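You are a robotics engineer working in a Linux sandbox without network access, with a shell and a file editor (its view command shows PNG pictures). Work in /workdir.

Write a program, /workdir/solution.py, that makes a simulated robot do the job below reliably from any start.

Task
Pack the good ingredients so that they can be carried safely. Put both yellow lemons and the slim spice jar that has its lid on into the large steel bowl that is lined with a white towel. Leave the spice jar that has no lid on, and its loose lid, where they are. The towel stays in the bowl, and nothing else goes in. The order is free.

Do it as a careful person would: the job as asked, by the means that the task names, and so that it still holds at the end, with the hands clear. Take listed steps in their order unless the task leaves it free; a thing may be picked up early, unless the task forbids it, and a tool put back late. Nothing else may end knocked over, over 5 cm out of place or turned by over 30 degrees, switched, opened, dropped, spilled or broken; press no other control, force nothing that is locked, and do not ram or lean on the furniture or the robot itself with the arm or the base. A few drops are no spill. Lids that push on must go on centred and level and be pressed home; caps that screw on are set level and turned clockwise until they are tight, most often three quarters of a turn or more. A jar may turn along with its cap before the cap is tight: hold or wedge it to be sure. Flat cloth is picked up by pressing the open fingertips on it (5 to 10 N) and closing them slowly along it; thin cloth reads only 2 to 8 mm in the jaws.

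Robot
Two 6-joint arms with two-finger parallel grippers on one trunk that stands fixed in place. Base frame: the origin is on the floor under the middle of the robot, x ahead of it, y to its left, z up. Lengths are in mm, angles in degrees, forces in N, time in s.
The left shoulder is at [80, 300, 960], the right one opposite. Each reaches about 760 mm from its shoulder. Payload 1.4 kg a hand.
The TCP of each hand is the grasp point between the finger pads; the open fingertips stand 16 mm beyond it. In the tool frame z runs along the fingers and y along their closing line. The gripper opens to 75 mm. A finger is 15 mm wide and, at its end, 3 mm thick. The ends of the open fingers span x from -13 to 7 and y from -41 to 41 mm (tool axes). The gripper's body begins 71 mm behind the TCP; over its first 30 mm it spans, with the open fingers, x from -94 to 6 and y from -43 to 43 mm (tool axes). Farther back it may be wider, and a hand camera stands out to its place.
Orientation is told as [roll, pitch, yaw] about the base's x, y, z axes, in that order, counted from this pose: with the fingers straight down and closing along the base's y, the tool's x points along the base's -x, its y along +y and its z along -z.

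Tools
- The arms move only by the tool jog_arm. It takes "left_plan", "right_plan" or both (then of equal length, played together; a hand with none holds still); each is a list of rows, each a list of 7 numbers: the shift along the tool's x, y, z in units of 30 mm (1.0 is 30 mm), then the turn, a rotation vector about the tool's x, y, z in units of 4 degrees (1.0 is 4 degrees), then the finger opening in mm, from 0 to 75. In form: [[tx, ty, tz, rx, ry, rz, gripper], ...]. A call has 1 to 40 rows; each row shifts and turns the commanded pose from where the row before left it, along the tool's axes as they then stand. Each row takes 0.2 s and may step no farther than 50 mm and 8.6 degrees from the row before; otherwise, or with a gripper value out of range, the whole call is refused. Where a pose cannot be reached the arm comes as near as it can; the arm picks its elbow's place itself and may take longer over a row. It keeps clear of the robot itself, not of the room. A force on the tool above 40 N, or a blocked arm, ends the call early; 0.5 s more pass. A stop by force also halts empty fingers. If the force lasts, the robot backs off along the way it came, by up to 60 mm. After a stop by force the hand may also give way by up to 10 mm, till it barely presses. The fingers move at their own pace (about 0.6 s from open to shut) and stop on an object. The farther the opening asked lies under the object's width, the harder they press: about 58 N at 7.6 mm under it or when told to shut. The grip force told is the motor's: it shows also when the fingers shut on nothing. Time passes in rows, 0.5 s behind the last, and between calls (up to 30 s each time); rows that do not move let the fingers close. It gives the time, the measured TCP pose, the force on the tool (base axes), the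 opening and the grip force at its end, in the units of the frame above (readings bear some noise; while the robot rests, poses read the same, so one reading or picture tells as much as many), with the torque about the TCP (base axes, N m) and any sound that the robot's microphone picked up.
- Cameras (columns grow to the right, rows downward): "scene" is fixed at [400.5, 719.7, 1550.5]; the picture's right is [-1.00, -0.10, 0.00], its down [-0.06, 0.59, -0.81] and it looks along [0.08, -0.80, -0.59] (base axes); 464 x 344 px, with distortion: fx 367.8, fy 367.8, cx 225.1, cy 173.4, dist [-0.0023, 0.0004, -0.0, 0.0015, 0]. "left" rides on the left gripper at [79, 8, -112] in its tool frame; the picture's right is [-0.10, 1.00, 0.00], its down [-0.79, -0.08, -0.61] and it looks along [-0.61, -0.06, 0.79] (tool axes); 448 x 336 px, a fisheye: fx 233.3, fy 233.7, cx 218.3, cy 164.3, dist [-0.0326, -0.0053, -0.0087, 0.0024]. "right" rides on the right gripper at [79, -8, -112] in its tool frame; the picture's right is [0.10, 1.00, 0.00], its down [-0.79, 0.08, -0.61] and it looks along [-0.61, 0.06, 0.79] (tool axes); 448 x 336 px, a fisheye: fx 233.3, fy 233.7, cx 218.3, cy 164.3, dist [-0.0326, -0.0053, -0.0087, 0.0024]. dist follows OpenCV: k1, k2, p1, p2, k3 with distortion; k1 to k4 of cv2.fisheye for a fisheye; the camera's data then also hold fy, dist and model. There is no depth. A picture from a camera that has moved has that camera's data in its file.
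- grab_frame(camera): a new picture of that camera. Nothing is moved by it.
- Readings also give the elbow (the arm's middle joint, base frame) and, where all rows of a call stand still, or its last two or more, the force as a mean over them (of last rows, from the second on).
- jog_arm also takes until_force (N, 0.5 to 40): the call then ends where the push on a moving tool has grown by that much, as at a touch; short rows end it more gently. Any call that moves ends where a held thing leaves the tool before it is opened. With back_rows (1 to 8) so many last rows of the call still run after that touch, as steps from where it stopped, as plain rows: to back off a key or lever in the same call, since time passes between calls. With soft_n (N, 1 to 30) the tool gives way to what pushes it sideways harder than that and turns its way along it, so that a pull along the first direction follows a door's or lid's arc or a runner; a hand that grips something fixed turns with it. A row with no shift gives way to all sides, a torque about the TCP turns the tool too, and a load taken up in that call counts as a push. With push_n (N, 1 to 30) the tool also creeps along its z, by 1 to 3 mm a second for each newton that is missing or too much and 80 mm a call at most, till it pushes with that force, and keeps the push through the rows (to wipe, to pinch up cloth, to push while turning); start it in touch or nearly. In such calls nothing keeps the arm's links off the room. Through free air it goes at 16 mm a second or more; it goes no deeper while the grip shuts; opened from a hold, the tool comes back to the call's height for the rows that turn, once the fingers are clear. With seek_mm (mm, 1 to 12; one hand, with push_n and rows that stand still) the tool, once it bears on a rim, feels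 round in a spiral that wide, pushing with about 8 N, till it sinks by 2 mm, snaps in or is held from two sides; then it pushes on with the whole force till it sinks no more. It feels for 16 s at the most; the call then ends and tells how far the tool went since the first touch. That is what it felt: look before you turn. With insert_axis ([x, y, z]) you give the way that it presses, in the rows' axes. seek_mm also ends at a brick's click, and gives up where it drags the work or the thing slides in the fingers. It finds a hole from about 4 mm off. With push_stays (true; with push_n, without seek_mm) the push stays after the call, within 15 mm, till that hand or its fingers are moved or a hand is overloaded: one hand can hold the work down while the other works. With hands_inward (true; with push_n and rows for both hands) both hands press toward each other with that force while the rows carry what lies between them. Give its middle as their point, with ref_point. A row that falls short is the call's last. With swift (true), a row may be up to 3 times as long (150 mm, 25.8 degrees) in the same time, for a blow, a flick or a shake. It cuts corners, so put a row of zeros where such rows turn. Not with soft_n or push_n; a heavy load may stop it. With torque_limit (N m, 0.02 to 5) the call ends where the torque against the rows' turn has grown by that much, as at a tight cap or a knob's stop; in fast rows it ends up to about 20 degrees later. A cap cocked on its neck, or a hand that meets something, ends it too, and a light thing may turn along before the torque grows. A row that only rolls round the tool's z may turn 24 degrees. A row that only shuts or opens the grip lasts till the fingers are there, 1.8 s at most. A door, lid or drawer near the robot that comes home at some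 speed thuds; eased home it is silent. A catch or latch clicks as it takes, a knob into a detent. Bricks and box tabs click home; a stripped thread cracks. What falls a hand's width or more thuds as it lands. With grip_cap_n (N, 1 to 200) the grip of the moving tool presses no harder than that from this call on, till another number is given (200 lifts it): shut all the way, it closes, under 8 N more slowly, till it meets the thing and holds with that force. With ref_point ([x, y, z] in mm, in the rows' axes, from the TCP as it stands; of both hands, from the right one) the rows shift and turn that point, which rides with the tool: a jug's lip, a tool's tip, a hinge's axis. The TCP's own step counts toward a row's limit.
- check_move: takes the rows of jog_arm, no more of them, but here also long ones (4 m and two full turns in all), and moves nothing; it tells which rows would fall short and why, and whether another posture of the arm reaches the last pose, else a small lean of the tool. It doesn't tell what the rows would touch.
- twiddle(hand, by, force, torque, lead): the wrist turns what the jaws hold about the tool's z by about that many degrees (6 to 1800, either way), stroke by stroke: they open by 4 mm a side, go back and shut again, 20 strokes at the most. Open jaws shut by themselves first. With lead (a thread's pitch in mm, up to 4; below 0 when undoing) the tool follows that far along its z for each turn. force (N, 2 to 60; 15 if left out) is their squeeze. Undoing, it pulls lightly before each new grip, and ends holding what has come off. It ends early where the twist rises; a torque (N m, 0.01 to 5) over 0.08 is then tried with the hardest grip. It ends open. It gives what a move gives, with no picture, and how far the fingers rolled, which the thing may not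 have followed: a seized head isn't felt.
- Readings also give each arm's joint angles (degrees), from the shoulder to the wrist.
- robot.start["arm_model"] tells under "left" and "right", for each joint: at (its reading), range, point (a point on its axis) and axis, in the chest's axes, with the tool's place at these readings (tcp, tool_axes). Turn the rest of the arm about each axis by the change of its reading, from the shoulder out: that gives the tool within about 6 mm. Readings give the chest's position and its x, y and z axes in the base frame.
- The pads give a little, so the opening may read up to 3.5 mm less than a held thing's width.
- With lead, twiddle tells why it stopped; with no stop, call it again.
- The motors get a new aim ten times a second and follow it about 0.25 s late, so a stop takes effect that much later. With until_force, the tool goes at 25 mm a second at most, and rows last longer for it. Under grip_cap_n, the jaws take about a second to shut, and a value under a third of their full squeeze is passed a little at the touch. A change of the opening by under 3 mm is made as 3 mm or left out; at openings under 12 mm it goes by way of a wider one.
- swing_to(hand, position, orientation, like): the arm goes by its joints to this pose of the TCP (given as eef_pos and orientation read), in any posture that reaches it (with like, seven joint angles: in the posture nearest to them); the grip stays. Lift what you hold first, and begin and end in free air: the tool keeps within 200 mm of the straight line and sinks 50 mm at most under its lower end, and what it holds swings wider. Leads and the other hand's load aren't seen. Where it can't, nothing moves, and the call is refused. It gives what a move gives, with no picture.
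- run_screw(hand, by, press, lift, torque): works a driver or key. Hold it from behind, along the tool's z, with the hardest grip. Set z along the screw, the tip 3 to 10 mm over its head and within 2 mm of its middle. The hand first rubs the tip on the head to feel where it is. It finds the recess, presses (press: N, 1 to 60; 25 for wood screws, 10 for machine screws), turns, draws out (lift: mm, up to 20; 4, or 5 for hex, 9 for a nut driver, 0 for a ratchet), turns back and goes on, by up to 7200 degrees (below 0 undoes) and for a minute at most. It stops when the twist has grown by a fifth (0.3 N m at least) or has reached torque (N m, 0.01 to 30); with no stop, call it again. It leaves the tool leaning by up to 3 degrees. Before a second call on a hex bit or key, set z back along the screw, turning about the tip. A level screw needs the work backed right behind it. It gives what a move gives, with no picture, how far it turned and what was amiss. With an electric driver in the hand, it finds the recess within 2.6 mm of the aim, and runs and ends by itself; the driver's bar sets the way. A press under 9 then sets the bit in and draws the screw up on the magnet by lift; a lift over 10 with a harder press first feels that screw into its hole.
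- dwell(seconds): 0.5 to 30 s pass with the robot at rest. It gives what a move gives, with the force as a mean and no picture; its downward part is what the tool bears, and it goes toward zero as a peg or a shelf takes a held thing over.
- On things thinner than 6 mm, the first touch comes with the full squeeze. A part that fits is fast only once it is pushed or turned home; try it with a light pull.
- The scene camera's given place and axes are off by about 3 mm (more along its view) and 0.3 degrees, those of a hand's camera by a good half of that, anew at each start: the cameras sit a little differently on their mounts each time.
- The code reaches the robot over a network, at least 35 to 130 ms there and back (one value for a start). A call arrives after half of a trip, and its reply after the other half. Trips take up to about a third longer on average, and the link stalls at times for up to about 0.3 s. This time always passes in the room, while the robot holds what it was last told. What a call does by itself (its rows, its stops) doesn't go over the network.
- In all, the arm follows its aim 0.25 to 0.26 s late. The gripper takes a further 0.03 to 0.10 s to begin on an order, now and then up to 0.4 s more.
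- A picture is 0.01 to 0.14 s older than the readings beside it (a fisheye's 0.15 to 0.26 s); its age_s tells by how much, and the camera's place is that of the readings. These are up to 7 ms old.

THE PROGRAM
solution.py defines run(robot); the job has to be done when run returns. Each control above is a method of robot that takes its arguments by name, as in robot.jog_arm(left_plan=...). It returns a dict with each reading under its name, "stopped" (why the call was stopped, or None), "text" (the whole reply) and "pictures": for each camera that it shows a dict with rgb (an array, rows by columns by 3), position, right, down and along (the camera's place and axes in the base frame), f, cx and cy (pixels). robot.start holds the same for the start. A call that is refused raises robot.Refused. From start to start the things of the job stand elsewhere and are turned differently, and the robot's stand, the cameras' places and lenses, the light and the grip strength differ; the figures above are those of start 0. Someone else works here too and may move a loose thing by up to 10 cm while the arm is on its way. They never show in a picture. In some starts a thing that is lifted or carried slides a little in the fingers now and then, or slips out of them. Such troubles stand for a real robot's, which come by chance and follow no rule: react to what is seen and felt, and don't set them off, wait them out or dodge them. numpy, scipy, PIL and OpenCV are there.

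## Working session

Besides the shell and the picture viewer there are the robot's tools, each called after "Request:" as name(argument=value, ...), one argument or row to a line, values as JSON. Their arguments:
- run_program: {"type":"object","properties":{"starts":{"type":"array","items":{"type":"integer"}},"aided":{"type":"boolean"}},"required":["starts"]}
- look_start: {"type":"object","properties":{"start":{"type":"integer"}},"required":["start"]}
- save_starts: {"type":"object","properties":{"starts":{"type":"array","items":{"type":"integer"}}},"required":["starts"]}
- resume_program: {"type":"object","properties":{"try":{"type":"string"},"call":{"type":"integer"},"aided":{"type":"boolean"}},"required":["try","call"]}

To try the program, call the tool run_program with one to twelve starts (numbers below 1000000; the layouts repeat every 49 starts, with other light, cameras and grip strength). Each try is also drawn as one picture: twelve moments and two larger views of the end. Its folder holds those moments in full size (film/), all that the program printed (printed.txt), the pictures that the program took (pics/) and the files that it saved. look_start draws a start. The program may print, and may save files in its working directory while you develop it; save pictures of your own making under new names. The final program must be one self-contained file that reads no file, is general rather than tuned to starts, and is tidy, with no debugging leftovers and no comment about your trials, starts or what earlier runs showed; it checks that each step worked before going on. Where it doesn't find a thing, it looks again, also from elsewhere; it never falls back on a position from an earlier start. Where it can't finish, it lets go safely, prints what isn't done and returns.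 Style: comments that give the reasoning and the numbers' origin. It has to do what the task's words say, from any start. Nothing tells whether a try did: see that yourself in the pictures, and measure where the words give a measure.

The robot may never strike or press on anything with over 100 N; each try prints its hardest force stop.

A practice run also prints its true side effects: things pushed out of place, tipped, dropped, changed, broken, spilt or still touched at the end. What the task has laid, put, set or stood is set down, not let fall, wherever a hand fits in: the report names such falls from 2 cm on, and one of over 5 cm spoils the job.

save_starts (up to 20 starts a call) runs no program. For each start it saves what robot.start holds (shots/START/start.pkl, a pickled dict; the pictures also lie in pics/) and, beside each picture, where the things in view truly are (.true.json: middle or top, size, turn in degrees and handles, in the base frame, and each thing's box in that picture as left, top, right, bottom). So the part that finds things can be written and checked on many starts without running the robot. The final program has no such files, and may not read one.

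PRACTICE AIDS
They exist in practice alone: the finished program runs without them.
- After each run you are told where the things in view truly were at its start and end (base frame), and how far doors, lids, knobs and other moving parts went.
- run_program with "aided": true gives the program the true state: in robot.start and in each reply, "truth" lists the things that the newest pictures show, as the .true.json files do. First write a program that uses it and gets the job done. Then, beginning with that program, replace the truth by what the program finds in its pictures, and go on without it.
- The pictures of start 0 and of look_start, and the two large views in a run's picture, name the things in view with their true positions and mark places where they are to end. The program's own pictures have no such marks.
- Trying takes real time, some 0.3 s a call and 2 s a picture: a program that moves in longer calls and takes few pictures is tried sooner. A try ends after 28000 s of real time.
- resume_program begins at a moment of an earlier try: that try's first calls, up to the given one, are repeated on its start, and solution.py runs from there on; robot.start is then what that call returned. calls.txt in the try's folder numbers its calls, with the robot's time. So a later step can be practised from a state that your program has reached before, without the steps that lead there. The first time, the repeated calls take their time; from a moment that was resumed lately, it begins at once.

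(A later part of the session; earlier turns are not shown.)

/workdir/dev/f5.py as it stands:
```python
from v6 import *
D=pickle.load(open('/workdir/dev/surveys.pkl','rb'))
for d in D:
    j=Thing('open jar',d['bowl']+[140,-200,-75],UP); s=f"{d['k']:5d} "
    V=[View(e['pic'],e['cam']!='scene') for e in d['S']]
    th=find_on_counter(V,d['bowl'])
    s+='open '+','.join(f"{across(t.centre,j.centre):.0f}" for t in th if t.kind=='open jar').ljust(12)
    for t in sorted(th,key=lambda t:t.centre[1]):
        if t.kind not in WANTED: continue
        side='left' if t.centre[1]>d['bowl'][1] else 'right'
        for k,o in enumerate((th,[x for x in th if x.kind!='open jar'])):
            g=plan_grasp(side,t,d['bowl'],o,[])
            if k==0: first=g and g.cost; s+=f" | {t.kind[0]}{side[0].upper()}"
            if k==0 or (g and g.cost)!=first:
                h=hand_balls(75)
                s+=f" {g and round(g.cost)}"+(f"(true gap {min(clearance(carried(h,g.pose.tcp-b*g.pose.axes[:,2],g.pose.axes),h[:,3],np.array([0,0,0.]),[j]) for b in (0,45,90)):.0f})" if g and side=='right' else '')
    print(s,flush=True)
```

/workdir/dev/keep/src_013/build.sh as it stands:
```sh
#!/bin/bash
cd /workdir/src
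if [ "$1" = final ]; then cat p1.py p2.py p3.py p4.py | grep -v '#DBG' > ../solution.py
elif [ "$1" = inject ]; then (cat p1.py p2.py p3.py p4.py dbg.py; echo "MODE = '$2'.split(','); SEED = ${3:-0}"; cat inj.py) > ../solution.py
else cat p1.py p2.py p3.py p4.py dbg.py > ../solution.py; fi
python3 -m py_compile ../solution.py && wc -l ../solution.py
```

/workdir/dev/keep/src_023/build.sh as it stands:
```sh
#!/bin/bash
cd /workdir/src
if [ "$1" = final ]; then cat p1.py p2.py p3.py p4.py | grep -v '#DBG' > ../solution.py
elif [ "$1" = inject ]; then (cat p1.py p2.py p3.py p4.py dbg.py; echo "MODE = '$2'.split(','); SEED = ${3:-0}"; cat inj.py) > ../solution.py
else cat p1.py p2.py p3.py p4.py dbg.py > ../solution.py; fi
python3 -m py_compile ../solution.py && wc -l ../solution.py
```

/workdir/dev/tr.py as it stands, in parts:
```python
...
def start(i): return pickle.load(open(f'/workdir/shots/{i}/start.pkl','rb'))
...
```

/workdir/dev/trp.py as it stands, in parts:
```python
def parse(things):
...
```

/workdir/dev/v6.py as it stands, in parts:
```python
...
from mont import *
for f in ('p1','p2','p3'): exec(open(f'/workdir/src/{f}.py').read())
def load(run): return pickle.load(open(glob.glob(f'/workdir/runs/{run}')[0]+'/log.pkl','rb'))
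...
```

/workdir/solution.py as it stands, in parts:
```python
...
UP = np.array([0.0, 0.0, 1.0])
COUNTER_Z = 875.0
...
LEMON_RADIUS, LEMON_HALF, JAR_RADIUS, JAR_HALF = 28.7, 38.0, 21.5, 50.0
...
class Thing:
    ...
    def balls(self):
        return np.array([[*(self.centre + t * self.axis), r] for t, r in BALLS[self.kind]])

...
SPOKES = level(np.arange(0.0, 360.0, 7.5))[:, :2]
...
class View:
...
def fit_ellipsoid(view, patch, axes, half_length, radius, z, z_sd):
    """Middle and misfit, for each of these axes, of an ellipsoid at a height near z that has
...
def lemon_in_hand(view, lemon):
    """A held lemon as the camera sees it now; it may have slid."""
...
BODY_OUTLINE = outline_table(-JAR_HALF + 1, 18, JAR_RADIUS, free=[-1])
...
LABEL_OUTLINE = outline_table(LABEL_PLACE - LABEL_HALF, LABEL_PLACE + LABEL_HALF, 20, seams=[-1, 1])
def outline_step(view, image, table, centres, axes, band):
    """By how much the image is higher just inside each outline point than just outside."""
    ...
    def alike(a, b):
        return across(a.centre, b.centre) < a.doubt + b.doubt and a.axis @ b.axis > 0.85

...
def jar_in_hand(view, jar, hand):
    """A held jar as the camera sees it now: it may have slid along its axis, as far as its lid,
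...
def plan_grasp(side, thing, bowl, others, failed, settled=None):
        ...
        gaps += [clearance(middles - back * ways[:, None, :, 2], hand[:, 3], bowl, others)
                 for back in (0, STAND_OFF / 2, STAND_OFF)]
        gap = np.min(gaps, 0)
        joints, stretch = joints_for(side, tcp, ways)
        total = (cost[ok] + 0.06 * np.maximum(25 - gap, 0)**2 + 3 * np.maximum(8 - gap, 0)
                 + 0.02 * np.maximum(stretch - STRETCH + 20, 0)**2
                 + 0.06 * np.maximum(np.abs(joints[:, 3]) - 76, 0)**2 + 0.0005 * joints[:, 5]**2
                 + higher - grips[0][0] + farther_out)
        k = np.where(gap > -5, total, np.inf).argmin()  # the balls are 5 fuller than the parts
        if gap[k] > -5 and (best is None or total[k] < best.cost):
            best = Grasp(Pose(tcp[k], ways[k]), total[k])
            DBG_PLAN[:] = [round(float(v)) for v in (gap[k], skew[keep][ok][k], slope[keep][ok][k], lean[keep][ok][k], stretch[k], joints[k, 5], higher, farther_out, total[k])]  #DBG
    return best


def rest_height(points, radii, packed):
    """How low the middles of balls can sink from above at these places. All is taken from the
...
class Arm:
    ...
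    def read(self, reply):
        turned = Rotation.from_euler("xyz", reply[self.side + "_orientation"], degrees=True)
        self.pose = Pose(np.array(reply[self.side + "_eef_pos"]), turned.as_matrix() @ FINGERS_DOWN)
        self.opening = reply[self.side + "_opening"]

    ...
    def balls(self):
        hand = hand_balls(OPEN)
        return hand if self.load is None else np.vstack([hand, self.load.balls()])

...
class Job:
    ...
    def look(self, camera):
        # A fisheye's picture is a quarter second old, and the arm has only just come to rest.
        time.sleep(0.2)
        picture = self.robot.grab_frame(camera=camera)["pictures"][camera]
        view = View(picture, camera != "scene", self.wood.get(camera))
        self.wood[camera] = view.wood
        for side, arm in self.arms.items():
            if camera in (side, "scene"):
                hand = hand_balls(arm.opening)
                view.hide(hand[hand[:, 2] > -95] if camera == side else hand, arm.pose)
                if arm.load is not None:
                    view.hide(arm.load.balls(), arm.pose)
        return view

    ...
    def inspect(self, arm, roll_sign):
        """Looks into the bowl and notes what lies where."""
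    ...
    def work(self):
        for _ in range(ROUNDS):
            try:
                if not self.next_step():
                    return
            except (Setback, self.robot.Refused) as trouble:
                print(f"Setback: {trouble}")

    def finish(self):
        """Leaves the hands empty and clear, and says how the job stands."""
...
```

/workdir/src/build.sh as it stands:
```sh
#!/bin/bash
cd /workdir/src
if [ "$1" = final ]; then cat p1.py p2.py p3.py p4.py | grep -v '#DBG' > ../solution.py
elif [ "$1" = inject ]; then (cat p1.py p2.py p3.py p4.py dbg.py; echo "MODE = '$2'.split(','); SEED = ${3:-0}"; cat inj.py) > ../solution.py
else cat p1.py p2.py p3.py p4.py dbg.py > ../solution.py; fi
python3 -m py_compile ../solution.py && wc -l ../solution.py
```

```bash
cd /workdir; python3 dev/st.py '010_*' '011_*' '012_*' '014_*' '024_*' | cut -c1-90; grep -E 'release|lower|short|down|open |withdrawn|inspect|aim' runs/024_start63/notes.txt | grep -vE 'survey|sight' | cut -c1-200
```

```text
010_start2     632.1 47.     oL 949-30 lR 954-23                 plans 2 short 0 aims 4 No
010_start4     634.2 -0.2    oL 951-30 lR 939-11 lL 957-23       plans 3 short 2 aims 6 No
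010_start9     627.2 41.1    oL 948-26 lR 941-12 lL 955-24       plans 3 short 0 aims 6 No
010_start10    629.6 -1.     oL 944-18 lL 941-17 lR 959-29       plans 3 short 0 aims 8 No
010_start11    583.7 45.     lR 934-9 lL 930-5 oL 953-26         plans 3 short 0 aims 7 No
010_start13    578.7 51.7    oL 932-12 lR 940-8 lL 952-10        plans 3 short 1 aims 6 No
010_start14    632.1 -56.5   oL 957-35 lR 935-4 lL 973-32        plans 5 short 2 aims 10 N
010_start15    588.5 -9.8    oL 941-16 lR 940-14 lL 955-14       plans 3 short 0 aims 6 No
010_start17    586.6 4.8     oL 948-27 lL 938-8 lR 951-14        plans 3 short 0 aims 6 No
010_start18    1.09 0.45     oL 940-21 lR 953-20 lL 956-24       plans 3 short 0 aims 6 No
010_start19    580.1 0.4     oL 937-16 lR 935-7 lL 954-20        plans 3 short 0 aims 6 No
010_start20    588.5 -5.7    oL 947-27 lL 939-8 lR 954-17        plans 3 short 0 aims 6 No
011_start2     632. 46.6     oL 949-30 lR 954-28 lL 960-16       plans 3 short 0 aims 6 No
011_start21    572.8 -46.2   oL 932-10 lR 950-18 lL 952-9        plans 4 short 0 aims 6 No
011_start23    581.2 -2.2    oL 943-24 lR 942-4 lL 958-24        plans 3 short 0 aims 6 No
011_start24    633. -46.9    oL 948-25 lR 945-16 lL 979-43       plans 4 short 0 aims 7 No
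011_start25    574.7 3.9     oL 942-19 lL 933-7 lR 940-14        plans 3 short 0 aims 6 No
011_start26    577.8 -0.4    oL 933-15 lR 938-6 lL 958-17        plans 3 short 0 aims 6 No
011_start27    532.6 6.7     oL 928-10 lR 937-8 lL 941-5         plans 4 short 0 aims 6 No
011_start28    586.9 -49.3   oL 944-18 lR 935-6 lL 950-20        plans 3 short 0 aims 6 No
011_start29    579.5 -2.3    oL 945-23 lR 937-5 lL 937-8         plans 3 short 0 aims 6 No
011_start30    587. 49.3     oL 936-19 lR 955-21 lL 953-25       plans 3 short 0 aims 6 No
012_start24    633. -46.9    oL 955-32 lL 944-21 lR 941-3        plans 3 short 0 aims 6 No
012_start31    584.2 -2.1    lL 934-6 lR 934-3 oL 956-16         plans 3 short 0 aims 6 No
012_start32    523.5 10.7    oL 928-10 lR 943-7 lL 963-30        plans 3 short 0 aims 6 No
012_start33    580.9 2.7     lR 931-2 lL 940-13 oL 936-8         plans 3 short 0 aims 6 No
012_start34    634. 0.9      oL 946-23 lR 942-14 lL 956-20       plans 4 short 0 aims 7 No
012_start35    627. -42.4    oL 945-25 lL 972-20 lR 953-24       plans 4 short 0 aims 8 No
012_start36    576.7 -51.    oL 943-20 lL 949-16 lR 946-10       plans 3 short 0 aims 6 No
012_start37    583.2 -1.1    oL 943-21 lL 943-15 lR 948-8        plans 3 short 0 aims 6 No
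012_start38    582. 4.2      oL 935-18 lR 951-12 lL 956-8        plans 3 short 0 aims 6 No
012_start39    579.7 -0.6    oL 938-20 lL 952-16 lR 961-28       plans 3 short 0 aims 6 No
014_start50    577.4 2.8     oL 932-16 lR 953-19 lL 951-14       plans 5 short 0 aims 10 N
014_start53    633.6 1.1     oL 943-21 lR 941-11 lL 975-36       plans 5 short 1 aims 10 N
014_start57    529.9 1.1     oL 934-15 lR 938-7 lL 944-7         plans 4 short 0 aims 8 No
014_start63    624.4 -56.1   oL 939-22 lL 964-32 lR 967-25       plans 5 short 0 aims 9 No
014_start71    571.5 -99.5   oL 941-19 lL 960-27 lR 941-7        plans 5 short 0 aims 9 No
014_start80    579.1 1.1     oL 935-15 lL 937-6 lR 938-3         plans 6 short 0 aims 10 N
024_start27    532.5 6.6     oL 926-7 lR 936-1 lL 963-30         plans 3 short 0 aims 6 No
024_start32    523.4 11.2    oL 927-9 lR 951-15 lL 952-14        plans 4 short 0 aims 6 No
024_start57    529.6 2.3     oL 929-13 lR 937-2 lL 956-5         plans 3 short 0 aims 6 No
024_start63    624.4 -56.1   oL 947-27 lL 972-41 lR 954-17       plans 3 short 0 aims 6 No
024_start106   529. 1.6      oL 929-12 lL 935-4 lR 955-20        plans 3 short 0 aims 6 No
024_start495   0.39 0.46     oL 933-12 lR 936-5 lL 941-5         plans 3 short 0 aims 6 No
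024_start509   605.7 -3.3    oL 947-26 lL 947-16 lR 953-14       plans 4 short 0 aims 6 No
024_start514   0.03 0.00     oL 945-22 lL 963-44 lR 950-10       plans 3 short 0 aims 8 No
024_start986   570.5 11.6    oL 933-16 lR 946-10 lL 958-26       plans 3 short 0 aims 6 No
024_start999   0.34 0.55     oL 941-18 lR 935-9 lL 944-6         plans 3 short 0 aims 7 No
lemon height [949. 962. 979.] drop [14. 28. 44.]
jar height [942. 950. 957.] drop [19. 28. 35.]
  27.2 #17 release (18 -31 -22 51 -100 943 943 941 969 -40)
  35.0 #22 aim ([ 625.9  -50.8 1000. ] [1.8 0.2 0. ] -6.3) (0.91 0.82)
  37.3 #25 aim ([ 627.7  -47.5 1000. ] [ 2.3 -0.   0. ] -6.2) (0.75 0.79)
  56.8 #47 lower left [650.3 -83.7 954.5] 948.9 943.6 [ 0.   3.2 -1.8  0.3  3.5 -0.4  2.6  0.1 -1.3 -2.   3.1  0.2  5.6  3.4  5.   3.5  5.   2.9  3.5  5.1  8.5 14.7]
  56.8 #48   T left down oreg[650,-91,947] lemo[691,188,903] lemo[585,-328,903] stee[630,-50,937] lid[641,-48,957] whit[627,-51,911] cumi[770,-250,925] lid[750,-330,884] big[1010,-35,935] biga[1010,-4
  58.3 #50   T left open oreg[659,-75,929] lemo[691,188,903] lemo[585,-328,903] stee[630,-50,937] whit[625,-50,906] lid[651,-32,923] cumi[770,-250,925] lid[750,-330,884] big[1010,-35,935] biga[1010,-4
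  60.3 #51 withdrawn [-18.4   8.8  18.4]
  64.5 #54 inspect [ 627.9  -46.6 1000. ] 0 1 (jar [ -0.6 -23.6 916. ] [-0.2  1.   0. ])
  95.5 #74 release (-24 -59 -51 57 -100 971 971 964 970 -29)
 100.5 #77 aim ([ 627.7  -47.1 1000. ] [ 2.1 -2.   0. ] -5.0) (0.94 0.83)
 103.4 #81 aim ([ 627.7  -47.7 1000. ] [ 1.3 -1.1  0. ] -5.1) (0.61 0.85)
 118.6 #98 lower left [ 603.3 -113.4  975.6] 975.7 965.3 [ 0.   3.4  3.7  1.5  2.7  3.9  2.8  4.5  7.1  7.7  4.5  5.   4.2  7.3  2.3  5.8 11.9]
 118.6 #99   T left down oreg[628,-74,919] lemo[602,-110,972] lemo[585,-328,903] stee[630,-50,937] whit[622,-46,907] cumi[770,-250,925] lid[750,-330,884] big[1010,-35,935] biga[1010,-41,898] smal[950,
 119.7 #101   T left open oreg[629,-71,918] lemo[597,-123,961] lemo[585,-328,903] stee[630,-50,937] whit[622,-45,906] cumi[770,-250,925] lid[750,-330,884] big[1010,-35,935] biga[1010,-41,898] smal[950
 121.7 #102 withdrawn [-11.9  20.5  14.4]
 125.8 #105 inspect [ 628.2  -46.9 1000. ] 1 1 (lemon [-41.7 -42.2 930.8] [-0.9  0.5  0. ]) (jar [  0.4 -18.7 916. ] [-0.2  1.   0. ])
 155.4 #124 release (0 64 24 42 90 953 953 953 958 -44)
 161.2 #127 aim ([ 626.4  -44.2 1000. ] [1.1 1.3 0. ] -3.7) (0.52 0.79)
 163.7 #130 aim ([ 626.4  -44.3 1000. ] [1.  1.4 0. ] -4.7) (0.44 0.81)
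 182.0 #151 lower right [631.3  29.8 959.2] 957.5 953.3 [ 0.   2.8  0.8  1.8  0.8  1.8  1.8  3.9  0.6  2.6  1.6  3.6  1.2  4.8  2.5  4.1  3.4  1.3  4.6  8.3 13.8]
 182.0 #152   T right down oreg[633,-65,914] lemo[586,-90,930] lemo[638,13,954] stee[630,-50,937] whit[627,-38,904] whit[995,81,982] big[1010,-35,935] biga[1010,-41,898]
 183.4 #154   T right open oreg[632,-66,915] lemo[585,-90,929] lemo[665,10,937] lid[624,-23,919] stee[630,-51,937] whit[627,-40,904] whit[995,81,982] big[1010,-35,935] biga[1010,-41,898]
 185.3 #155 withdrawn [-17.7  -8.3  13.5]
 189.4 #158 inspect [ 624.7  -47.6 1000. ] 2 2 (lemon [-41.8 -41.1 930. ] [-0.8  0.6  0. ]) (lemon [ 38.7  65.8 930. ] [0.1 1.  0. ]) (jar [ -8.6 -18.9 916. ] [-0.2  1.   0. ])
```

View /workdir/view/a.png

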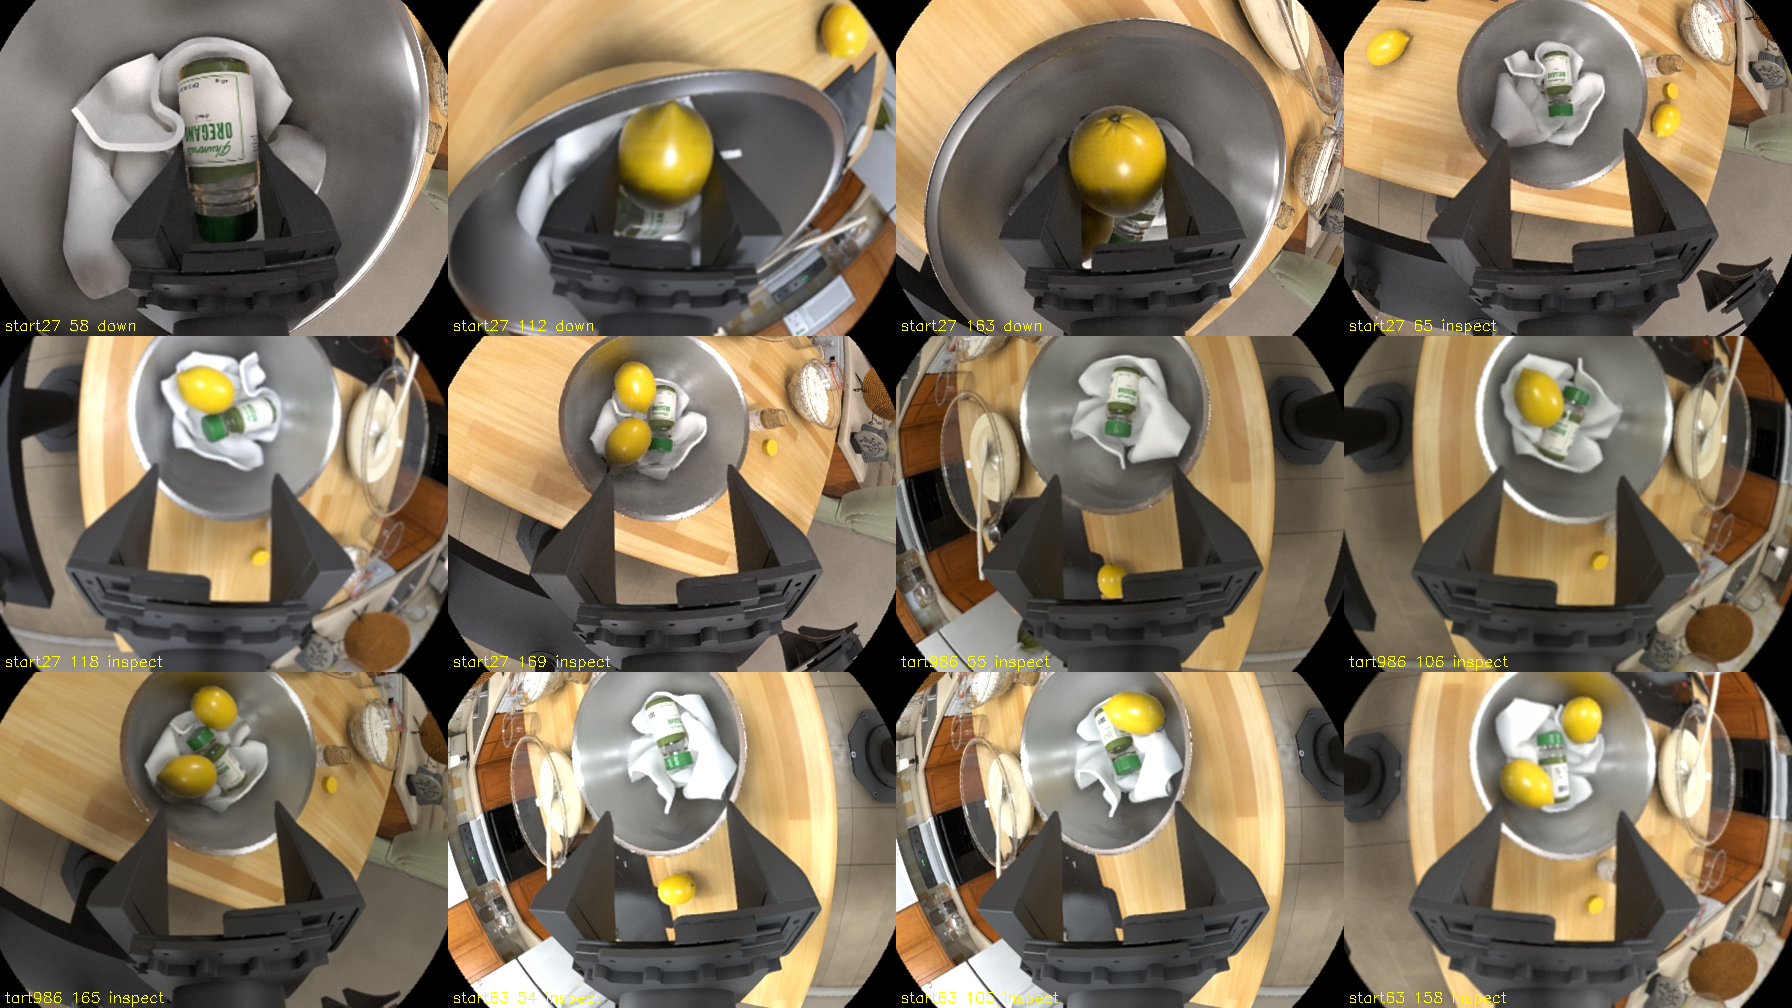

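```bash
cd /workdir; cp -r src dev/keep/src_024; src/build.sh final; grep -nE 'DBG|note\(|snap\(|open\(|pickle|truth' solution.py; awk 'length>100{print FILENAME": "NR": "length}' solution.py; python3 -m pyflakes solution.py 2>&1 | head; python3 - <<'E'
import ast,collections
src=open('/workdir/solution.py').read(); t=ast.parse(src)
loads=collections.Counter(n.id for n in ast.walk(t) if isinstance(n,ast.Name) and isinstance(n.ctx,ast.Load))
attrs=collections.Counter(n.attr for n in ast.walk(t) if isinstance(n,ast.Attribute) and isinstance(n.ctx,ast.Load))
for n in ast.walk(t):
    if isinstance(n,ast.FunctionDef):
        if not loads[n.name] and not attrs[n.name] and not n.name.startswith('__'): print('unused def',n.name)
        l={x.id for x in ast.walk(n) if isinstance(x,ast.Name) and isinstance(x.ctx,ast.Load)}
        for x in ast.walk(n):
            if isinstance(x,ast.Name) and isinstance(x.ctx,ast.Store) and x.id not in l and x.id!='_': print('unused local',n.name,x.id)
        for a in n.args.args:
            if a.arg not in l and a.arg!='self': print('unused arg',n.name,a.arg)
    if isinstance(n,ast.Attribute) and isinstance(n.ctx,ast.Store) and not attrs[n.attr]: print('unused attr',n.attr)
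for n in t.body:
    if isinstance(n,ast.Assign):
        for x in ast.walk(n):
            if isinstance(x,ast.Name) and isinstance(x.ctx,ast.Store) and not loads[x.id]: print('unused const',x.id)
E
grep -n -B3 -A3 '^# -----' solution.py | head -80; tail -5 solution.py | cat -A | tail -5
```

```text
1327 ../solution.py
solution.py: 287: 103
solution.py: 425: 105
solution.py: 480: 101
solution.py: 564: 101
solution.py: 589: 104
solution.py: 611: 101
solution.py: 630: 102
solution.py: 676: 105
solution.py: 737: 101
solution.py: 809: 101
solution.py: 1151: 101
solution.py: 1295: 101
solution.py: 1296: 103
python3.13: No module named pyflakes
unused def run
19-from scipy.optimize import least_squares
20-from scipy.spatial.transform import Rotation
21-
22:# ---------------------------------------------------------------- things and their sizes
23-
24-WANTED = Counter(lemon=2, jar=1)
25-UP = np.array([0.0, 0.0, 1.0])
--
98-        return other
99-
100-
101:# ---------------------------------------------------------------- the arm and the hand
102-
103-SIGN = {"left": 1, "right": -1}
104-X, Y = np.eye(3)[:2]
--
205-    return np.degrees(np.arccos(np.clip((trace - 1) / 2, -1, 1)))
206-
207-
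208:# ---------------------------------------------------------------- seeing
209-
210-# Colours are log ratios, taken against the counter's wood in the same camera. That cancels
211-# the light and the camera's cast. Steel, towel and label all come out at GREY.
--
679-    return lemons, [lid for lid in lids if np.hypot(*lid[:2]) < 115]
680-
681-
682:# ---------------------------------------------------------------- planning
683-
684-GRIP_POINT = np.array([-5.0, 0.0, -2.0])  # the middle of the pads, in the tool frame
685-STAND_OFF = 90.0  # back along the fingers: the camera has the whole thing in view
--
859-    return chain(side, joints)
860-
861-
862:# ---------------------------------------------------------------- moving
863-
864-# What the opening reads on each thing, from its narrowest to its widest; the pads give 3.5.
865-HELD_WIDTH = {"lemon": (44, 72), "jar": (33, 50)}
--
975-                break
976-
977-
978:# ---------------------------------------------------------------- the job
979-
980-GRIP_FORCE = {"lemon": 35.0, "jar": 50.0}  # many times their weight, and leaves no mark
981-CLEAR_SLIDE = {"lemon": 10, "jar": 20}  # less than this may be the camera's error
$
def run(robot):$
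    job = Job(robot)$
    job.work()$
    job.finish()$
```

```bash
cd /workdir; grep -n least_squares solution.py; for n in 287 425 480 564 589 611 630 676 737 809 1151 1295 1296; do echo "--$n"; sed -n "$((n-1)),$((n+1))p" solution.py; done; sed -n 208,262p solution.py
```

```text
19:from scipy.optimize import least_squares
--287
        undistort = cv2.fisheye.undistortPoints if c["model"] == "fisheye" else cv2.undistortPoints
        flat = undistort(np.array(pixels, float).reshape(-1, 1, 2), matrix, np.array(c["dist"], float))
        return unit(np.insert(flat[:, 0], 2, 1, axis=1)) @ self.axes
--425
        taken.append((row, column, radius))
        pixels = [column, row] + np.arange(radius - 1.5, 2 * radius + 2, 0.25)[:, None] * SPOKES[:, None]
        inside = at_pixels(mask.astype(float), pixels)
--480
    for patch in patches(view, view.yellow, 25):
        (centre,), (misfit,) = fit_ellipsoid(view, patch, lemon.axis[None], LEMON_HALF, LEMON_RADIUS,
                                             lemon.centre[2], 30)
--564
        # The lid lies on the blob's sight line, at a fitting height and at most as large as seen.
        lids = (view.position + way[:, None] * sight)[(size * way**2 > 150) & (size * way**2 < 2600)]
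        for height, axes in ((JAR_HALF + LID_PLACE, UP[None]), (JAR_RADIUS, RING[::3])):
--589
    def votes(jar):
        return sum(max([score for other, score in own if alike(jar, other)], default=0) for own in fits)

--611
                   + JAR_RADIUS * unit(patch.sight * [1, 1, 0]) - LABEL_PLACE * UP)
        scores = outline_step(view, view.pale, LABEL_OUTLINE, centres, 0 * centres + UP, 1.5).mean(1)
        scores -= 0.02 * ((centres[:, 2] - COUNTER_Z - JAR_HALF) / view.height_sd)**2
--630
    centres, axes = hand.tcp + (turns @ centres[..., None])[..., 0], turns @ jar.axis
    steps = [outline_step(view, view.log[..., k], BODY_OUTLINE, centres, axes, 1.5) for k in range(3)]
    edges = np.minimum(np.linalg.norm(steps, axis=0) / 0.6, 1)
--676
        if (seen.kind == "lemon" and np.linalg.norm(centre / room) < 1
                and all(np.linalg.norm(centre - other.centre) > 1.6 * LEMON_RADIUS for other in lemons)):
            lemons.append(Thing("lemon", centre, seen.axis))
--737
    lean = np.degrees(np.arccos(-axes[:, 2, 2].clip(-1, 1)))
    cost += 0.02 * skew**2 + 0.04 * slope**2 + (0.016 if standing else 0.004) * (lean - best_lean)**2
    for pose in failed:
--809
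        near = filled - [0, 0, 0, 0.7 * margin]
        return (rest_height(points, np.float32(balls[:, 3] + margin), near) - offsets[..., 2]).max(1)

--1151
        held = arm.load.moved(*arm.pose)
        seen = jar_in_hand(view, held, arm.pose) if held.kind == "jar" else lemon_in_hand(view, held)
        if np.linalg.norm(seen.centre - held.centre) < CLEAR_SLIDE[held.kind]:
--1295
        elif self.missing():
            # What isn't on the counter may have fallen into the bowl, or lie behind something there.
            self.inspect(self.arms[("left", "right")[self.searches % 2]], (-1) ** (self.searches // 2))
--1296
            # What isn't on the counter may have fallen into the bowl, or lie behind something there.
            self.inspect(self.arms[("left", "right")[self.searches % 2]], (-1) ** (self.searches // 2))
        return bool(choice or self.missing())
# ---------------------------------------------------------------- seeing

# Colours are log ratios, taken against the counter's wood in the same camera. That cancels
# the light and the camera's cast. Steel, towel and label all come out at GREY.
GREY = np.array([-0.19, -0.37])  # (red / green, green / blue)
RING = level(np.arange(0.0, 360.0, 4.0))
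SPOKES = level(np.arange(0.0, 360.0, 7.5))[:, :2]
SPOKE_WEIGHT = 0.2  # neighbouring spokes share their errors, so five count as one


def at_pixels(image, pixels):
    """The image's values at these (column, row) places; NaN outside the picture."""
    return ndimage.map_coordinates(image, [pixels[..., 1], pixels[..., 0]], order=1, cval=np.nan)


class View:
    """A picture with its camera. `wood` is that camera's colour of the counter."""

    def __init__(self, picture, on_hand, wood=None):
        self.lens, self.on_hand = picture, on_hand
        self.position = np.array(picture["position"], float)
        self.axes = np.array([picture["right"], picture["down"], picture["along"]], float)
        # The stated errors of a camera's place, and what they do to a height seen with it.
        self.angle_sd, self.place_sd, self.height_sd = (3.5, 10, 18) if on_hand else (0.3, 2, 4)
        # The blur and the 12 grey levels keep the grain of dark parts out of the ratios.
        self.log = np.log(cv2.GaussianBlur(picture["rgb"].astype(np.float32), (0, 0), 0.7) + 12)
        # Where the room shows: a fisheye's corners are black.
        row, column = np.indices(self.log.shape[:2])
        off_middle = np.hypot(column - picture["cx"], row - picture["cy"]) / picture["f"]
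        self.clear = np.float32(off_middle < 0.95)
        colour = np.dstack([self.log[..., :2] - self.log[..., 1:], self.log[..., 1]])
        self.wood = self.counter_colour(colour) if wood is None else wood
        red, warm, bright = np.moveaxis(colour - self.wood, -1, 0)
        # Each limit lies between the wood's grain and the thing's colour in shadow.
        self.yellow = (warm > 0.3) & (red > -0.25) & (red < 0.1 + 0.08 * warm)
        self.warm = cv2.blur(warm, (5, 5))
        self.green = (red < -0.48) & (warm > -0.3)
        woodness = np.clip(1 - (red * GREY[0] + warm * GREY[1]) / (GREY @ GREY), 0, 1)
        # Under half the wood's brightness is a finger or the hob: neither pale nor wood.
        self.pale = np.where(bright > -0.7, np.clip(2 - 2.5 * woodness, 0, 1), 0.5)
        self.woodness = np.where(ndimage.binary_dilation(self.yellow, iterations=2), 0, woodness)
        # Label and herbs are some 0.22 less red than the wood, the jar's lid 0.65 and more.
        self.body_green, self.lid_green = np.clip(-red / 0.22, 0, 1), np.clip(-2 * red - 0.3, 0, 1)

    def hide(self, balls, pose):
        """Marks what a convex part in the tool frame covers: it has edges, but not the rim's."""
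        points = carried(balls, *pose)[:, None] + (balls[:, 3:, None] + 2) * SPOKES @ self.axes[:2]
        corners = cv2.convexHull(self.project(points).reshape(-1, 2).astype(np.int32))
        cv2.fillConvexPoly(self.clear, corners, 0)

    def counter_colour(self, colour):
        """Wood is the warm majority of what lies where the counter is."""
        points = grid(np.arange(450.0, 760, 10), np.arange(-450.0, 451, 10), [COUNTER_Z])
        seen = np.stack([self.sample(colour[..., k], points) for k in range(3)], -1)
        seen = seen[np.isfinite(seen).all(1)]
```

```bash
cd /workdir; python3 - <<'E'
import pickle,glob,collections
c=collections.Counter()
for f in glob.glob('/workdir/shots/*/start.pkl'):
    for k,p in pickle.load(open(f,'rb'))['pictures'].items(): c[k,p.get('model'),len(p.get('dist',[])),'fy' in p]+=1
print(c)
def sub(f,*pairs):
    p=f'/workdir/src/{f}.py'; s=open(p).read()
    for a,b in pairs:
        assert s.count(a)==1,(f,a,s.count(a)); s=s.replace(a,b)
    open(p,'w').write(s)
sub('p1',('from scipy.optimize import least_squares\n',''))
sub('p2',
('''        self.lens, self.on_hand = picture, on_hand
''','''        self.lens = {"model": "pinhole", "fy": picture["f"], "dist": np.zeros(5), **picture}
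        self.on_hand = on_hand
'''),
('''        flat = undistort(np.array(pixels, float).reshape(-1, 1, 2), matrix, np.array(c["dist"], float))
''','''        flat = undistort(np.float64(pixels).reshape(-1, 1, 2), matrix, np.float64(c["dist"]))
'''),
('''        pixels = [column, row] + np.arange(radius - 1.5, 2 * radius + 2, 0.25)[:, None] * SPOKES[:, None]
''','''        reaches = np.arange(radius - 1.5, 2 * radius + 2, 0.25)
        pixels = [column, row] + reaches[:, None] * SPOKES[:, None]
'''),
('''        (centre,), (misfit,) = fit_ellipsoid(view, patch, lemon.axis[None], LEMON_HALF, LEMON_RADIUS,
                                             lemon.centre[2], 30)
''','''        (centre,), (misfit,) = fit_ellipsoid(view, patch, lemon.axis[None], LEMON_HALF,
                                             LEMON_RADIUS, lemon.centre[2], 30)
'''),
('''        # The lid lies on the blob's sight line, at a fitting height and at most as large as seen.
        lids = (view.position + way[:, None] * sight)[(size * way**2 > 150) & (size * way**2 < 2600)]
''','''        # The lid is on the blob's sight line. It shows up to 1400 mm2: blur adds, glare takes away.
        area = size * way**2
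        lids = view.position + way[(area > 150) & (area < 2600), None] * sight
'''),
('''        return sum(max([score for other, score in own if alike(jar, other)], default=0) for own in fits)
''','''        return sum(max([score for other, score in own if alike(jar, other)], default=0)
                   for own in fits)
'''),
('''        scores = outline_step(view, view.pale, LABEL_OUTLINE, centres, 0 * centres + UP, 1.5).mean(1)
        scores -= 0.02 * ((centres[:, 2] - COUNTER_Z - JAR_HALF) / view.height_sd)**2
''','''        axes = np.broadcast_to(UP, centres.shape)
        scores = (outline_step(view, view.pale, LABEL_OUTLINE, centres, axes, 1.5).mean(1)
                  - 0.02 * ((centres[:, 2] - COUNTER_Z - JAR_HALF) / view.height_sd)**2)
'''),
('''    steps = [outline_step(view, view.log[..., k], BODY_OUTLINE, centres, axes, 1.5) for k in range(3)]
''','''    steps = [outline_step(view, channel, BODY_OUTLINE, centres, axes, 1.5)
             for channel in np.moveaxis(view.log, -1, 0)]
'''),
('''        if (seen.kind == "lemon" and np.linalg.norm(centre / room) < 1
                and all(np.linalg.norm(centre - other.centre) > 1.6 * LEMON_RADIUS for other in lemons)):
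''','''        apart = all(np.linalg.norm(centre - other.centre) > 1.6 * LEMON_RADIUS for other in lemons)
        if seen.kind == "lemon" and np.linalg.norm(centre / room) < 1 and apart:
'''))
sub('p3',
('''    cost += 0.02 * skew**2 + 0.04 * slope**2 + (0.016 if standing else 0.004) * (lean - best_lean)**2
''','''    cost += 0.02 * skew**2 + 0.04 * slope**2
    cost += (0.016 if standing else 0.004) * (lean - best_lean)**2
'''),
('''        return (rest_height(points, np.float32(balls[:, 3] + margin), near) - offsets[..., 2]).max(1)
''','''        heights = rest_height(points, np.float32(balls[:, 3] + margin), near)
        return (heights - offsets[..., 2]).max(1)
'''),
('# the balls are 5 fuller than the parts','# balls are a little fuller than the parts'))
sub('p4',
('''        seen = jar_in_hand(view, held, arm.pose) if held.kind == "jar" else lemon_in_hand(view, held)
''','''        if held.kind == "jar":
            seen = jar_in_hand(view, held, arm.pose)
        else:
            seen = lemon_in_hand(view, held)
'''),
('''            # What isn't on the counter may have fallen into the bowl, or lie behind something there.
            self.inspect(self.arms[("left", "right")[self.searches % 2]], (-1) ** (self.searches // 2))
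''','''            # What isn't on the counter may lie hidden in the bowl: look in from a new side.
            side = ("left", "right")[self.searches % 2]
            self.inspect(self.arms[side], (-1) ** (self.searches // 2))
'''),
('''    job.work()
    job.finish()
''','''    try:
        job.work()
    finally:
        job.finish()
'''))
E
src/build.sh final; awk 'length>100{print FILENAME": "NR": "length}' solution.py; grep -n '#' solution.py | grep -iE 'start|trial|run |seen in|earlier|test' ; cd dev; python3 f5.py > /tmp/f5b.txt; diff /tmp/f5.txt /tmp/f5b.txt && echo same
```

```text
Counter({('scene', 'radial', 5, True): 120, ('right', 'fisheye', 4, True): 120, ('left', 'fisheye', 4, True): 120})
1340 ../solution.py
107:# Link lengths and joint ranges as robot.start["arm_model"] gives them. The third of the
408:# be cut by a finger or run into another patch of their colour, so strays count little.
1011:        self.packed = []  # let go of or seen in the bowl, taken from the rim's middle
1012:        # How many of each kind were seen in the bowl: at the last look, and at any look.
1075:            # More than 60 over the middle, an arm would run into the hand that waits there.
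same
```

Request:
run_program(
  starts=[40,41,42,43,44,45,46,47,48,1271,2305,7777],
)

```text
start 40: the program ran to its end; ended at 202 s after 159 calls; force stops 0; side effects: none; picture: runs/025_start40/film.png
truly, at the start (base frame, mm): oregano jar middle [485.0, 310.0, 925.0], turned -9.0 degrees; lemon middle [593.0, 226.0, 903.0]; lemon middle [551.0, -256.0, 903.0]; lid middle [485.0, 310.0, 969.0], turned -9.0 degrees; lid middle [700.0, -280.0, 884.0], turned -90.0 degrees; white dish towel middle [576.0, -1.0, 919.0], its own corners [[532.0, 42.0, 892.0], [547.0, -53.0, 890.0], [638.0, -30.0, 919.0], [625.0, 78.0, 956.0]], 20% lying open; steel mixing bowl middle [580.0, 0.0, 937.0], turned -90.0 degrees; cumin jar middle [720.0, -200.0, 925.0], turned -90.0 degrees
truly, at the end (base frame, mm): oregano jar middle [599.0, -13.0, 918.0], turned 116.0 degrees; lemon middle [617.0, 52.0, 930.0]; lemon middle [548.0, 28.0, 938.0]; lid middle [555.0, -23.0, 920.0], turned 116.0 degrees; steel mixing bowl middle [580.0, 0.0, 937.0], turned -90.0 degrees; lid middle [700.0, -280.0, 884.0], turned -90.0 degrees
Done: both lemons and the closed jar were seen in the bowl.

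start 41: the program ran to its end; ended at 191 s after 158 calls; force stops 0; side effects: none; picture: runs/025_start41/film.png
truly, at the start (base frame, mm): oregano jar middle [541.0, 309.0, 925.0], turned -72.0 degrees; lemon middle [650.0, 305.0, 903.0]; lemon middle [556.0, -224.0, 903.0]; lid middle [541.0, 309.0, 969.0], turned -72.0 degrees; lid middle [750.0, -280.0, 884.0], turned -90.0 degrees; white dish towel middle [626.0, -1.0, 919.0], its own corners [[582.0, 42.0, 892.0], [597.0, -53.0, 890.0], [688.0, -30.0, 919.0], [675.0, 78.0, 956.0]], 20% lying open; steel mixing bowl middle [630.0, 0.0, 937.0], turned -90.0 degrees; cumin jar middle [770.0, -200.0, 925.0], turned -90.0 degrees
truly, at the end (base frame, mm): oregano jar middle [662.0, -13.0, 919.0], turned 116.0 degrees; lemon middle [653.0, 53.0, 923.0]; lemon middle [605.0, 15.0, 934.0]
Done: both lemons and the closed jar were seen in the bowl.

start 42: the program ran to its end; ended at 209 s after 165 calls; force stops 0; side effects: none; picture: runs/025_start42/film.png
truly, at the start (base frame, mm): oregano jar middle [497.0, 386.0, 925.0], turned 29.0 degrees; steel bowl top [630.0, 50.0, 879.0], turned -90.0 degrees; lemon middle [589.0, 379.0, 903.0]; lemon middle [515.0, -133.0, 903.0]; lid middle [497.0, 386.0, 969.0], turned 29.0 degrees; lid middle [750.0, -230.0, 884.0], turned -90.0 degrees; cumin jar middle [770.0, -150.0, 925.0], turned -90.0 degrees; white dish towel middle [626.0, 49.0, 919.0], its own corners [[582.0, 92.0, 892.0], [597.0, -3.0, 890.0], [688.0, 20.0, 919.0], [675.0, 128.0, 956.0]], 20% lying open; steel mixing bowl middle [630.0, 50.0, 937.0], turned -90.0 degrees
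truly, at the end (base frame, mm): oregano jar middle [658.0, 50.0, 922.0], turned -51.0 degrees; lemon middle [626.0, -15.0, 941.0]; lemon middle [635.0, 104.0, 929.0]; steel mixing bowl middle [630.0, 50.0, 937.0], turned -90.0 degrees
Done: both lemons and the closed jar were seen in the bowl.

start 43: the program ran to its end; ended at 225 s after 183 calls; force stops 0; side effects: none; picture: runs/025_start43/film.png
truly, at the start (base frame, mm): oregano jar middle [506.0, 296.0, 925.0], turned 50.0 degrees; lemon middle [690.0, 273.0, 903.0]; lemon middle [547.0, -253.0, 903.0]; lid middle [506.0, 296.0, 969.0], turned 50.0 degrees; white dish towel middle [626.0, -51.0, 919.0], its own corners [[582.0, -8.0, 892.0], [597.0, -103.0, 890.0], [688.0, -80.0, 919.0], [675.0, 28.0, 956.0]], 20% lying open; steel mixing bowl middle [630.0, -50.0, 937.0], turned -90.0 degrees; lid middle [750.0, -330.0, 884.0], turned -90.0 degrees; cumin jar middle [770.0, -250.0, 925.0], turned -90.0 degrees
truly, at the end (base frame, mm): oregano jar middle [655.0, -64.0, 918.0], turned -75.0 degrees; lemon middle [653.0, 3.0, 922.0]; lemon middle [661.0, -109.0, 944.0]; lid middle [612.0, -75.0, 918.0], turned -75.0 degrees; steel mixing bowl middle [630.0, -50.0, 937.0], turned -90.0 degrees
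truly, parts that move: induction plate plus key slides from 0 (shut) to 2 (open) mm: -0 at the start, -0 to -0 on the way, -0 at the end; induction plate minus key slides from 0 (shut) to 2 (open) mm: -0 at the start, -0 to -0 on the way, -0 at the end; induction plate power key slides from 0 (shut) to 2 (open) mm: -0 at the start, -0 to -0 on the way, -0 at the end
Setback: the left arm was stopped: stopped in row 8 (left hand): the held thing left the tool; the commanded pose is now the measured one
Done: both lemons and the closed jar were seen in the bowl.

start 44: the program ran to its end; ended at 201 s after 157 calls; force stops 0; side effects: none; picture: runs/025_start44/film.png
truly, at the start (base frame, mm): oregano jar middle [630.0, 376.0, 925.0], turned 61.0 degrees; steel bowl top [630.0, 50.0, 879.0], turned -90.0 degrees; lemon middle [589.0, 253.0, 903.0]; lemon middle [605.0, -138.0, 903.0]; lid middle [750.0, -230.0, 884.0], turned -90.0 degrees; cumin jar middle [770.0, -150.0, 925.0], turned -90.0 degrees; lid middle [630.0, 376.0, 969.0], turned 61.0 degrees; white dish towel middle [626.0, 49.0, 919.0], its own corners [[582.0, 92.0, 892.0], [597.0, -3.0, 890.0], [688.0, 20.0, 919.0], [675.0, 128.0, 956.0]], 20% lying open; steel mixing bowl middle [630.0, 50.0, 937.0], turned -90.0 degrees
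truly, at the end (base frame, mm): oregano jar middle [654.0, 41.0, 919.0], turned -68.0 degrees; lemon middle [647.0, -15.0, 937.0]; lemon middle [653.0, 102.0, 921.0]; steel mixing bowl middle [630.0, 51.0, 937.0], turned -91.0 degrees
Done: both lemons and the closed jar were seen in the bowl.

start 45: the program ran to its end; ended at 278 s after 218 calls; force stops 0; side effects: none; picture: runs/025_start45/film.png
truly, at the start (base frame, mm): oregano jar middle [484.0, 290.0, 925.0], turned 61.0 degrees; lemon middle [636.0, 387.0, 903.0]; lemon middle [572.0, -289.0, 903.0]; lid middle [484.0, 290.0, 969.0], turned 61.0 degrees; lid middle [750.0, -230.0, 884.0], turned -90.0 degrees; cumin jar middle [770.0, -150.0, 925.0], turned -90.0 degrees; white dish towel middle [626.0, 49.0, 919.0], its own corners [[582.0, 92.0, 892.0], [597.0, -3.0, 890.0], [688.0, 20.0, 919.0], [675.0, 128.0, 956.0]], 20% lying open; steel mixing bowl middle [630.0, 50.0, 937.0], turned -90.0 degrees
truly, at the end (base frame, mm): oregano jar middle [677.0, 40.0, 921.0], turned -176.0 degrees; steel bowl top [631.0, 48.0, 879.0], turned -87.0 degrees; lemon middle [628.0, 12.0, 922.0]; lemon middle [618.0, 100.0, 923.0]; steel mixing bowl middle [631.0, 48.0, 937.0], turned -87.0 degrees; white dish towel middle [615.0, 44.0, 906.0], its own corners [[564.0, 61.0, 898.0], [554.0, -14.0, 931.0], [686.0, 14.0, 891.0], [631.0, 129.0, 910.0]], 21% lying open
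Done: both lemons and the closed jar were seen in the bowl.

start 46: the program ran to its end; ended at 191 s after 170 calls; force stops 0; side effects: lemon was dropped, not set down; lemon was let fall 5 cm into its place; picture: runs/025_start46/film.png
truly, at the start (base frame, mm): oregano jar middle [548.0, 274.0, 925.0], turned -92.0 degrees; lemon middle [752.0, 199.0, 903.0]; lemon middle [705.0, -299.0, 903.0]; lid middle [548.0, 274.0, 969.0], turned -92.0 degrees; lid middle [800.0, -280.0, 884.0], turned -90.0 degrees; white dish towel middle [676.0, -1.0, 919.0], its own corners [[632.0, 42.0, 892.0], [647.0, -53.0, 890.0], [738.0, -30.0, 919.0], [725.0, 78.0, 956.0]], 20% lying open; steel mixing bowl middle [680.0, 0.0, 937.0], turned -90.0 degrees; cumin jar middle [820.0, -200.0, 925.0], turned -90.0 degrees
truly, at the end (base frame, mm): oregano jar middle [701.0, -6.0, 916.0], turned 116.0 degrees; lemon middle [708.0, -61.0, 932.0]; lemon middle [708.0, 48.0, 922.0]
Not done. Not seen in the bowl: 2 lemon, 1 jar.

start 47: the program ran to its end; ended at 203 s after 162 calls; force stops 0; side effects: none; picture: runs/025_start47/film.png
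truly, at the start (base frame, mm): oregano jar middle [574.0, 317.0, 925.0], turned -91.0 degrees; lemon middle [617.0, 186.0, 903.0]; lemon middle [588.0, -277.0, 903.0]; lid middle [574.0, 317.0, 969.0], turned -91.0 degrees; lid middle [700.0, -280.0, 884.0], turned -90.0 degrees; white dish towel middle [576.0, -1.0, 919.0], its own corners [[532.0, 42.0, 892.0], [547.0, -53.0, 890.0], [638.0, -30.0, 919.0], [625.0, 78.0, 956.0]], 20% lying open; steel mixing bowl middle [580.0, 0.0, 937.0], turned -90.0 degrees; cumin jar middle [720.0, -200.0, 925.0], turned -90.0 degrees
truly, at the end (base frame, mm): oregano jar middle [633.0, -3.0, 922.0], turned 3.0 degrees; lemon middle [568.0, -51.0, 930.0]; lemon middle [575.0, 43.0, 926.0]; steel mixing bowl middle [582.0, 2.0, 937.0], turned -93.0 degrees; lid middle [700.0, -280.0, 884.0], turned -90.0 degrees
Done: both lemons and the closed jar were seen in the bowl.

start 48: the program ran to its end; ended at 198 s after 156 calls; force stops 0; side effects: none; picture: runs/025_start48/film.png
truly, at the start (base frame, mm): oregano jar middle [498.0, 235.0, 925.0], turned 83.0 degrees; lemon middle [465.0, 308.0, 903.0]; lemon middle [471.0, -379.0, 903.0]; lid middle [498.0, 235.0, 969.0], turned 83.0 degrees; white dish towel middle [526.0, -1.0, 919.0], its own corners [[482.0, 42.0, 892.0], [497.0, -53.0, 890.0], [588.0, -30.0, 919.0], [575.0, 78.0, 956.0]], 20% lying open; steel mixing bowl middle [530.0, 0.0, 937.0], turned -90.0 degrees; lid middle [650.0, -280.0, 884.0], turned -90.0 degrees; cumin jar middle [670.0, -200.0, 925.0], turned -90.0 degrees
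truly, at the end (base frame, mm): oregano jar middle [536.0, -14.0, 914.0], turned 154.0 degrees; lemon middle [483.0, -36.0, 936.0]; lemon middle [492.0, 32.0, 929.0]; lid middle [650.0, -280.0, 884.0], turned -90.0 degrees; lid middle [552.0, 26.0, 923.0], turned 154.0 degrees; cumin jar middle [670.0, -200.0, 925.0], turned -90.0 degrees; steel mixing bowl middle [530.0, 0.0, 937.0], turned -90.0 degrees; white dish towel middle [538.0, 1.0, 902.0], its own corners [[520.0, 41.0, 882.0], [497.0, -46.0, 884.0], [595.0, -41.0, 919.0], [559.0, 80.0, 932.0]], 21% lying open
Done: both lemons and the closed jar were seen in the bowl.

start 1271: the program ran to its end; ended at 244 s after 211 calls; force stops 0; side effects: lemon was dropped, not set down; lemon was dropped, not set down; lemon was let fall 5 cm into its place; lemon was let fall 7 cm into its place; picture: runs/025_start1271/film.png
truly, at the start (base frame, mm): oregano jar middle [548.0, 274.0, 925.0], turned -92.0 degrees; lemon middle [752.0, 199.0, 903.0]; lemon middle [705.0, -299.0, 903.0]; lid middle [548.0, 274.0, 969.0], turned -92.0 degrees; white dish towel middle [676.0, -1.0, 919.0], its own corners [[632.0, 42.0, 892.0], [647.0, -53.0, 890.0], [738.0, -30.0, 919.0], [725.0, 78.0, 956.0]], 20% lying open; steel mixing bowl middle [680.0, 0.0, 937.0], turned -90.0 degrees; cumin jar middle [820.0, -200.0, 925.0], turned -90.0 degrees
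truly, at the end (base frame, mm): oregano jar middle [699.0, -22.0, 920.0], turned 33.0 degrees; lemon middle [655.0, -52.0, 930.0]; lemon middle [729.0, 27.0, 923.0]
truly, parts that move: induction plate minus key slides from 0 (shut) to 2 (open) mm: -0 at the start, -0 to -0 on the way, -0 at the end; induction plate plus key slides from 0 (shut) to 2 (open) mm: -0 at the start, -0 to -0 on the way, -0 at the end
Setback: the lemon did not get below the rim
Setback: the lemon did not get below the rim
Setback: the lemon did not get below the rim
Not done. Not seen in the bowl: 2 lemon, 1 jar.

start 2305: the program ran to its end; ended at 181 s after 150 calls; force stops 0; side effects: none; picture: runs/025_start2305/film.png
truly, at the start (base frame, mm): oregano jar middle [483.0, 331.0, 925.0], turned -154.0 degrees; lemon middle [697.0, 318.0, 903.0]; lemon middle [542.0, -224.0, 903.0]; lid middle [483.0, 331.0, 969.0], turned -154.0 degrees; lid middle [750.0, -230.0, 884.0], turned -90.0 degrees; cumin jar middle [770.0, -150.0, 925.0], turned -90.0 degrees; white dish towel middle [626.0, 49.0, 919.0], its own corners [[582.0, 92.0, 892.0], [597.0, -3.0, 890.0], [688.0, 20.0, 919.0], [675.0, 128.0, 956.0]], 20% lying open; steel mixing bowl middle [630.0, 50.0, 937.0], turned -90.0 degrees
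truly, at the end (base frame, mm): oregano jar middle [672.0, 48.0, 919.0], turned 15.0 degrees; lemon middle [624.0, 0.0, 928.0]; lemon middle [607.0, 110.0, 935.0]; steel mixing bowl middle [630.0, 50.0, 937.0], turned -90.0 degrees; lid middle [662.0, 92.0, 917.0], turned 15.0 degrees; white dish towel middle [614.0, 49.0, 902.0], its own corners [[579.0, 81.0, 892.0], [598.0, -5.0, 891.0], [681.0, 14.0, 889.0], [616.0, 130.0, 912.0]], 21% lying open
truly, parts that move: induction plate power key slides from 0 (shut) to 2 (open) mm: -0 at the start, -0 to -0 on the way, -0 at the end
Done: both lemons and the closed jar were seen in the bowl.

start 7777: the program ran to its end; ended at 213 s after 170 calls; force stops 0; side effects: none; picture: runs/025_start7777/film.png
truly, at the start (base frame, mm): oregano jar middle [493.0, 200.0, 925.0], turned -34.0 degrees; lemon middle [697.0, 263.0, 903.0]; lemon middle [627.0, -378.0, 903.0]; lid middle [493.0, 200.0, 969.0], turned -34.0 degrees; white dish towel middle [626.0, -51.0, 919.0], its own corners [[582.0, -8.0, 892.0], [597.0, -103.0, 890.0], [688.0, -80.0, 919.0], [675.0, 28.0, 956.0]], 20% lying open; steel mixing bowl middle [630.0, -50.0, 937.0], turned -90.0 degrees; lid middle [750.0, -330.0, 884.0], turned -90.0 degrees; cumin jar middle [770.0, -250.0, 925.0], turned -90.0 degrees
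truly, at the end (base frame, mm): oregano jar middle [673.0, -62.0, 920.0], turned -7.0 degrees; lemon middle [615.0, -96.0, 922.0]; lemon middle [626.0, 17.0, 937.0]; steel mixing bowl middle [630.0, -50.0, 937.0], turned -90.0 degrees
Done: both lemons and the closed jar were seen in the bowl.
```

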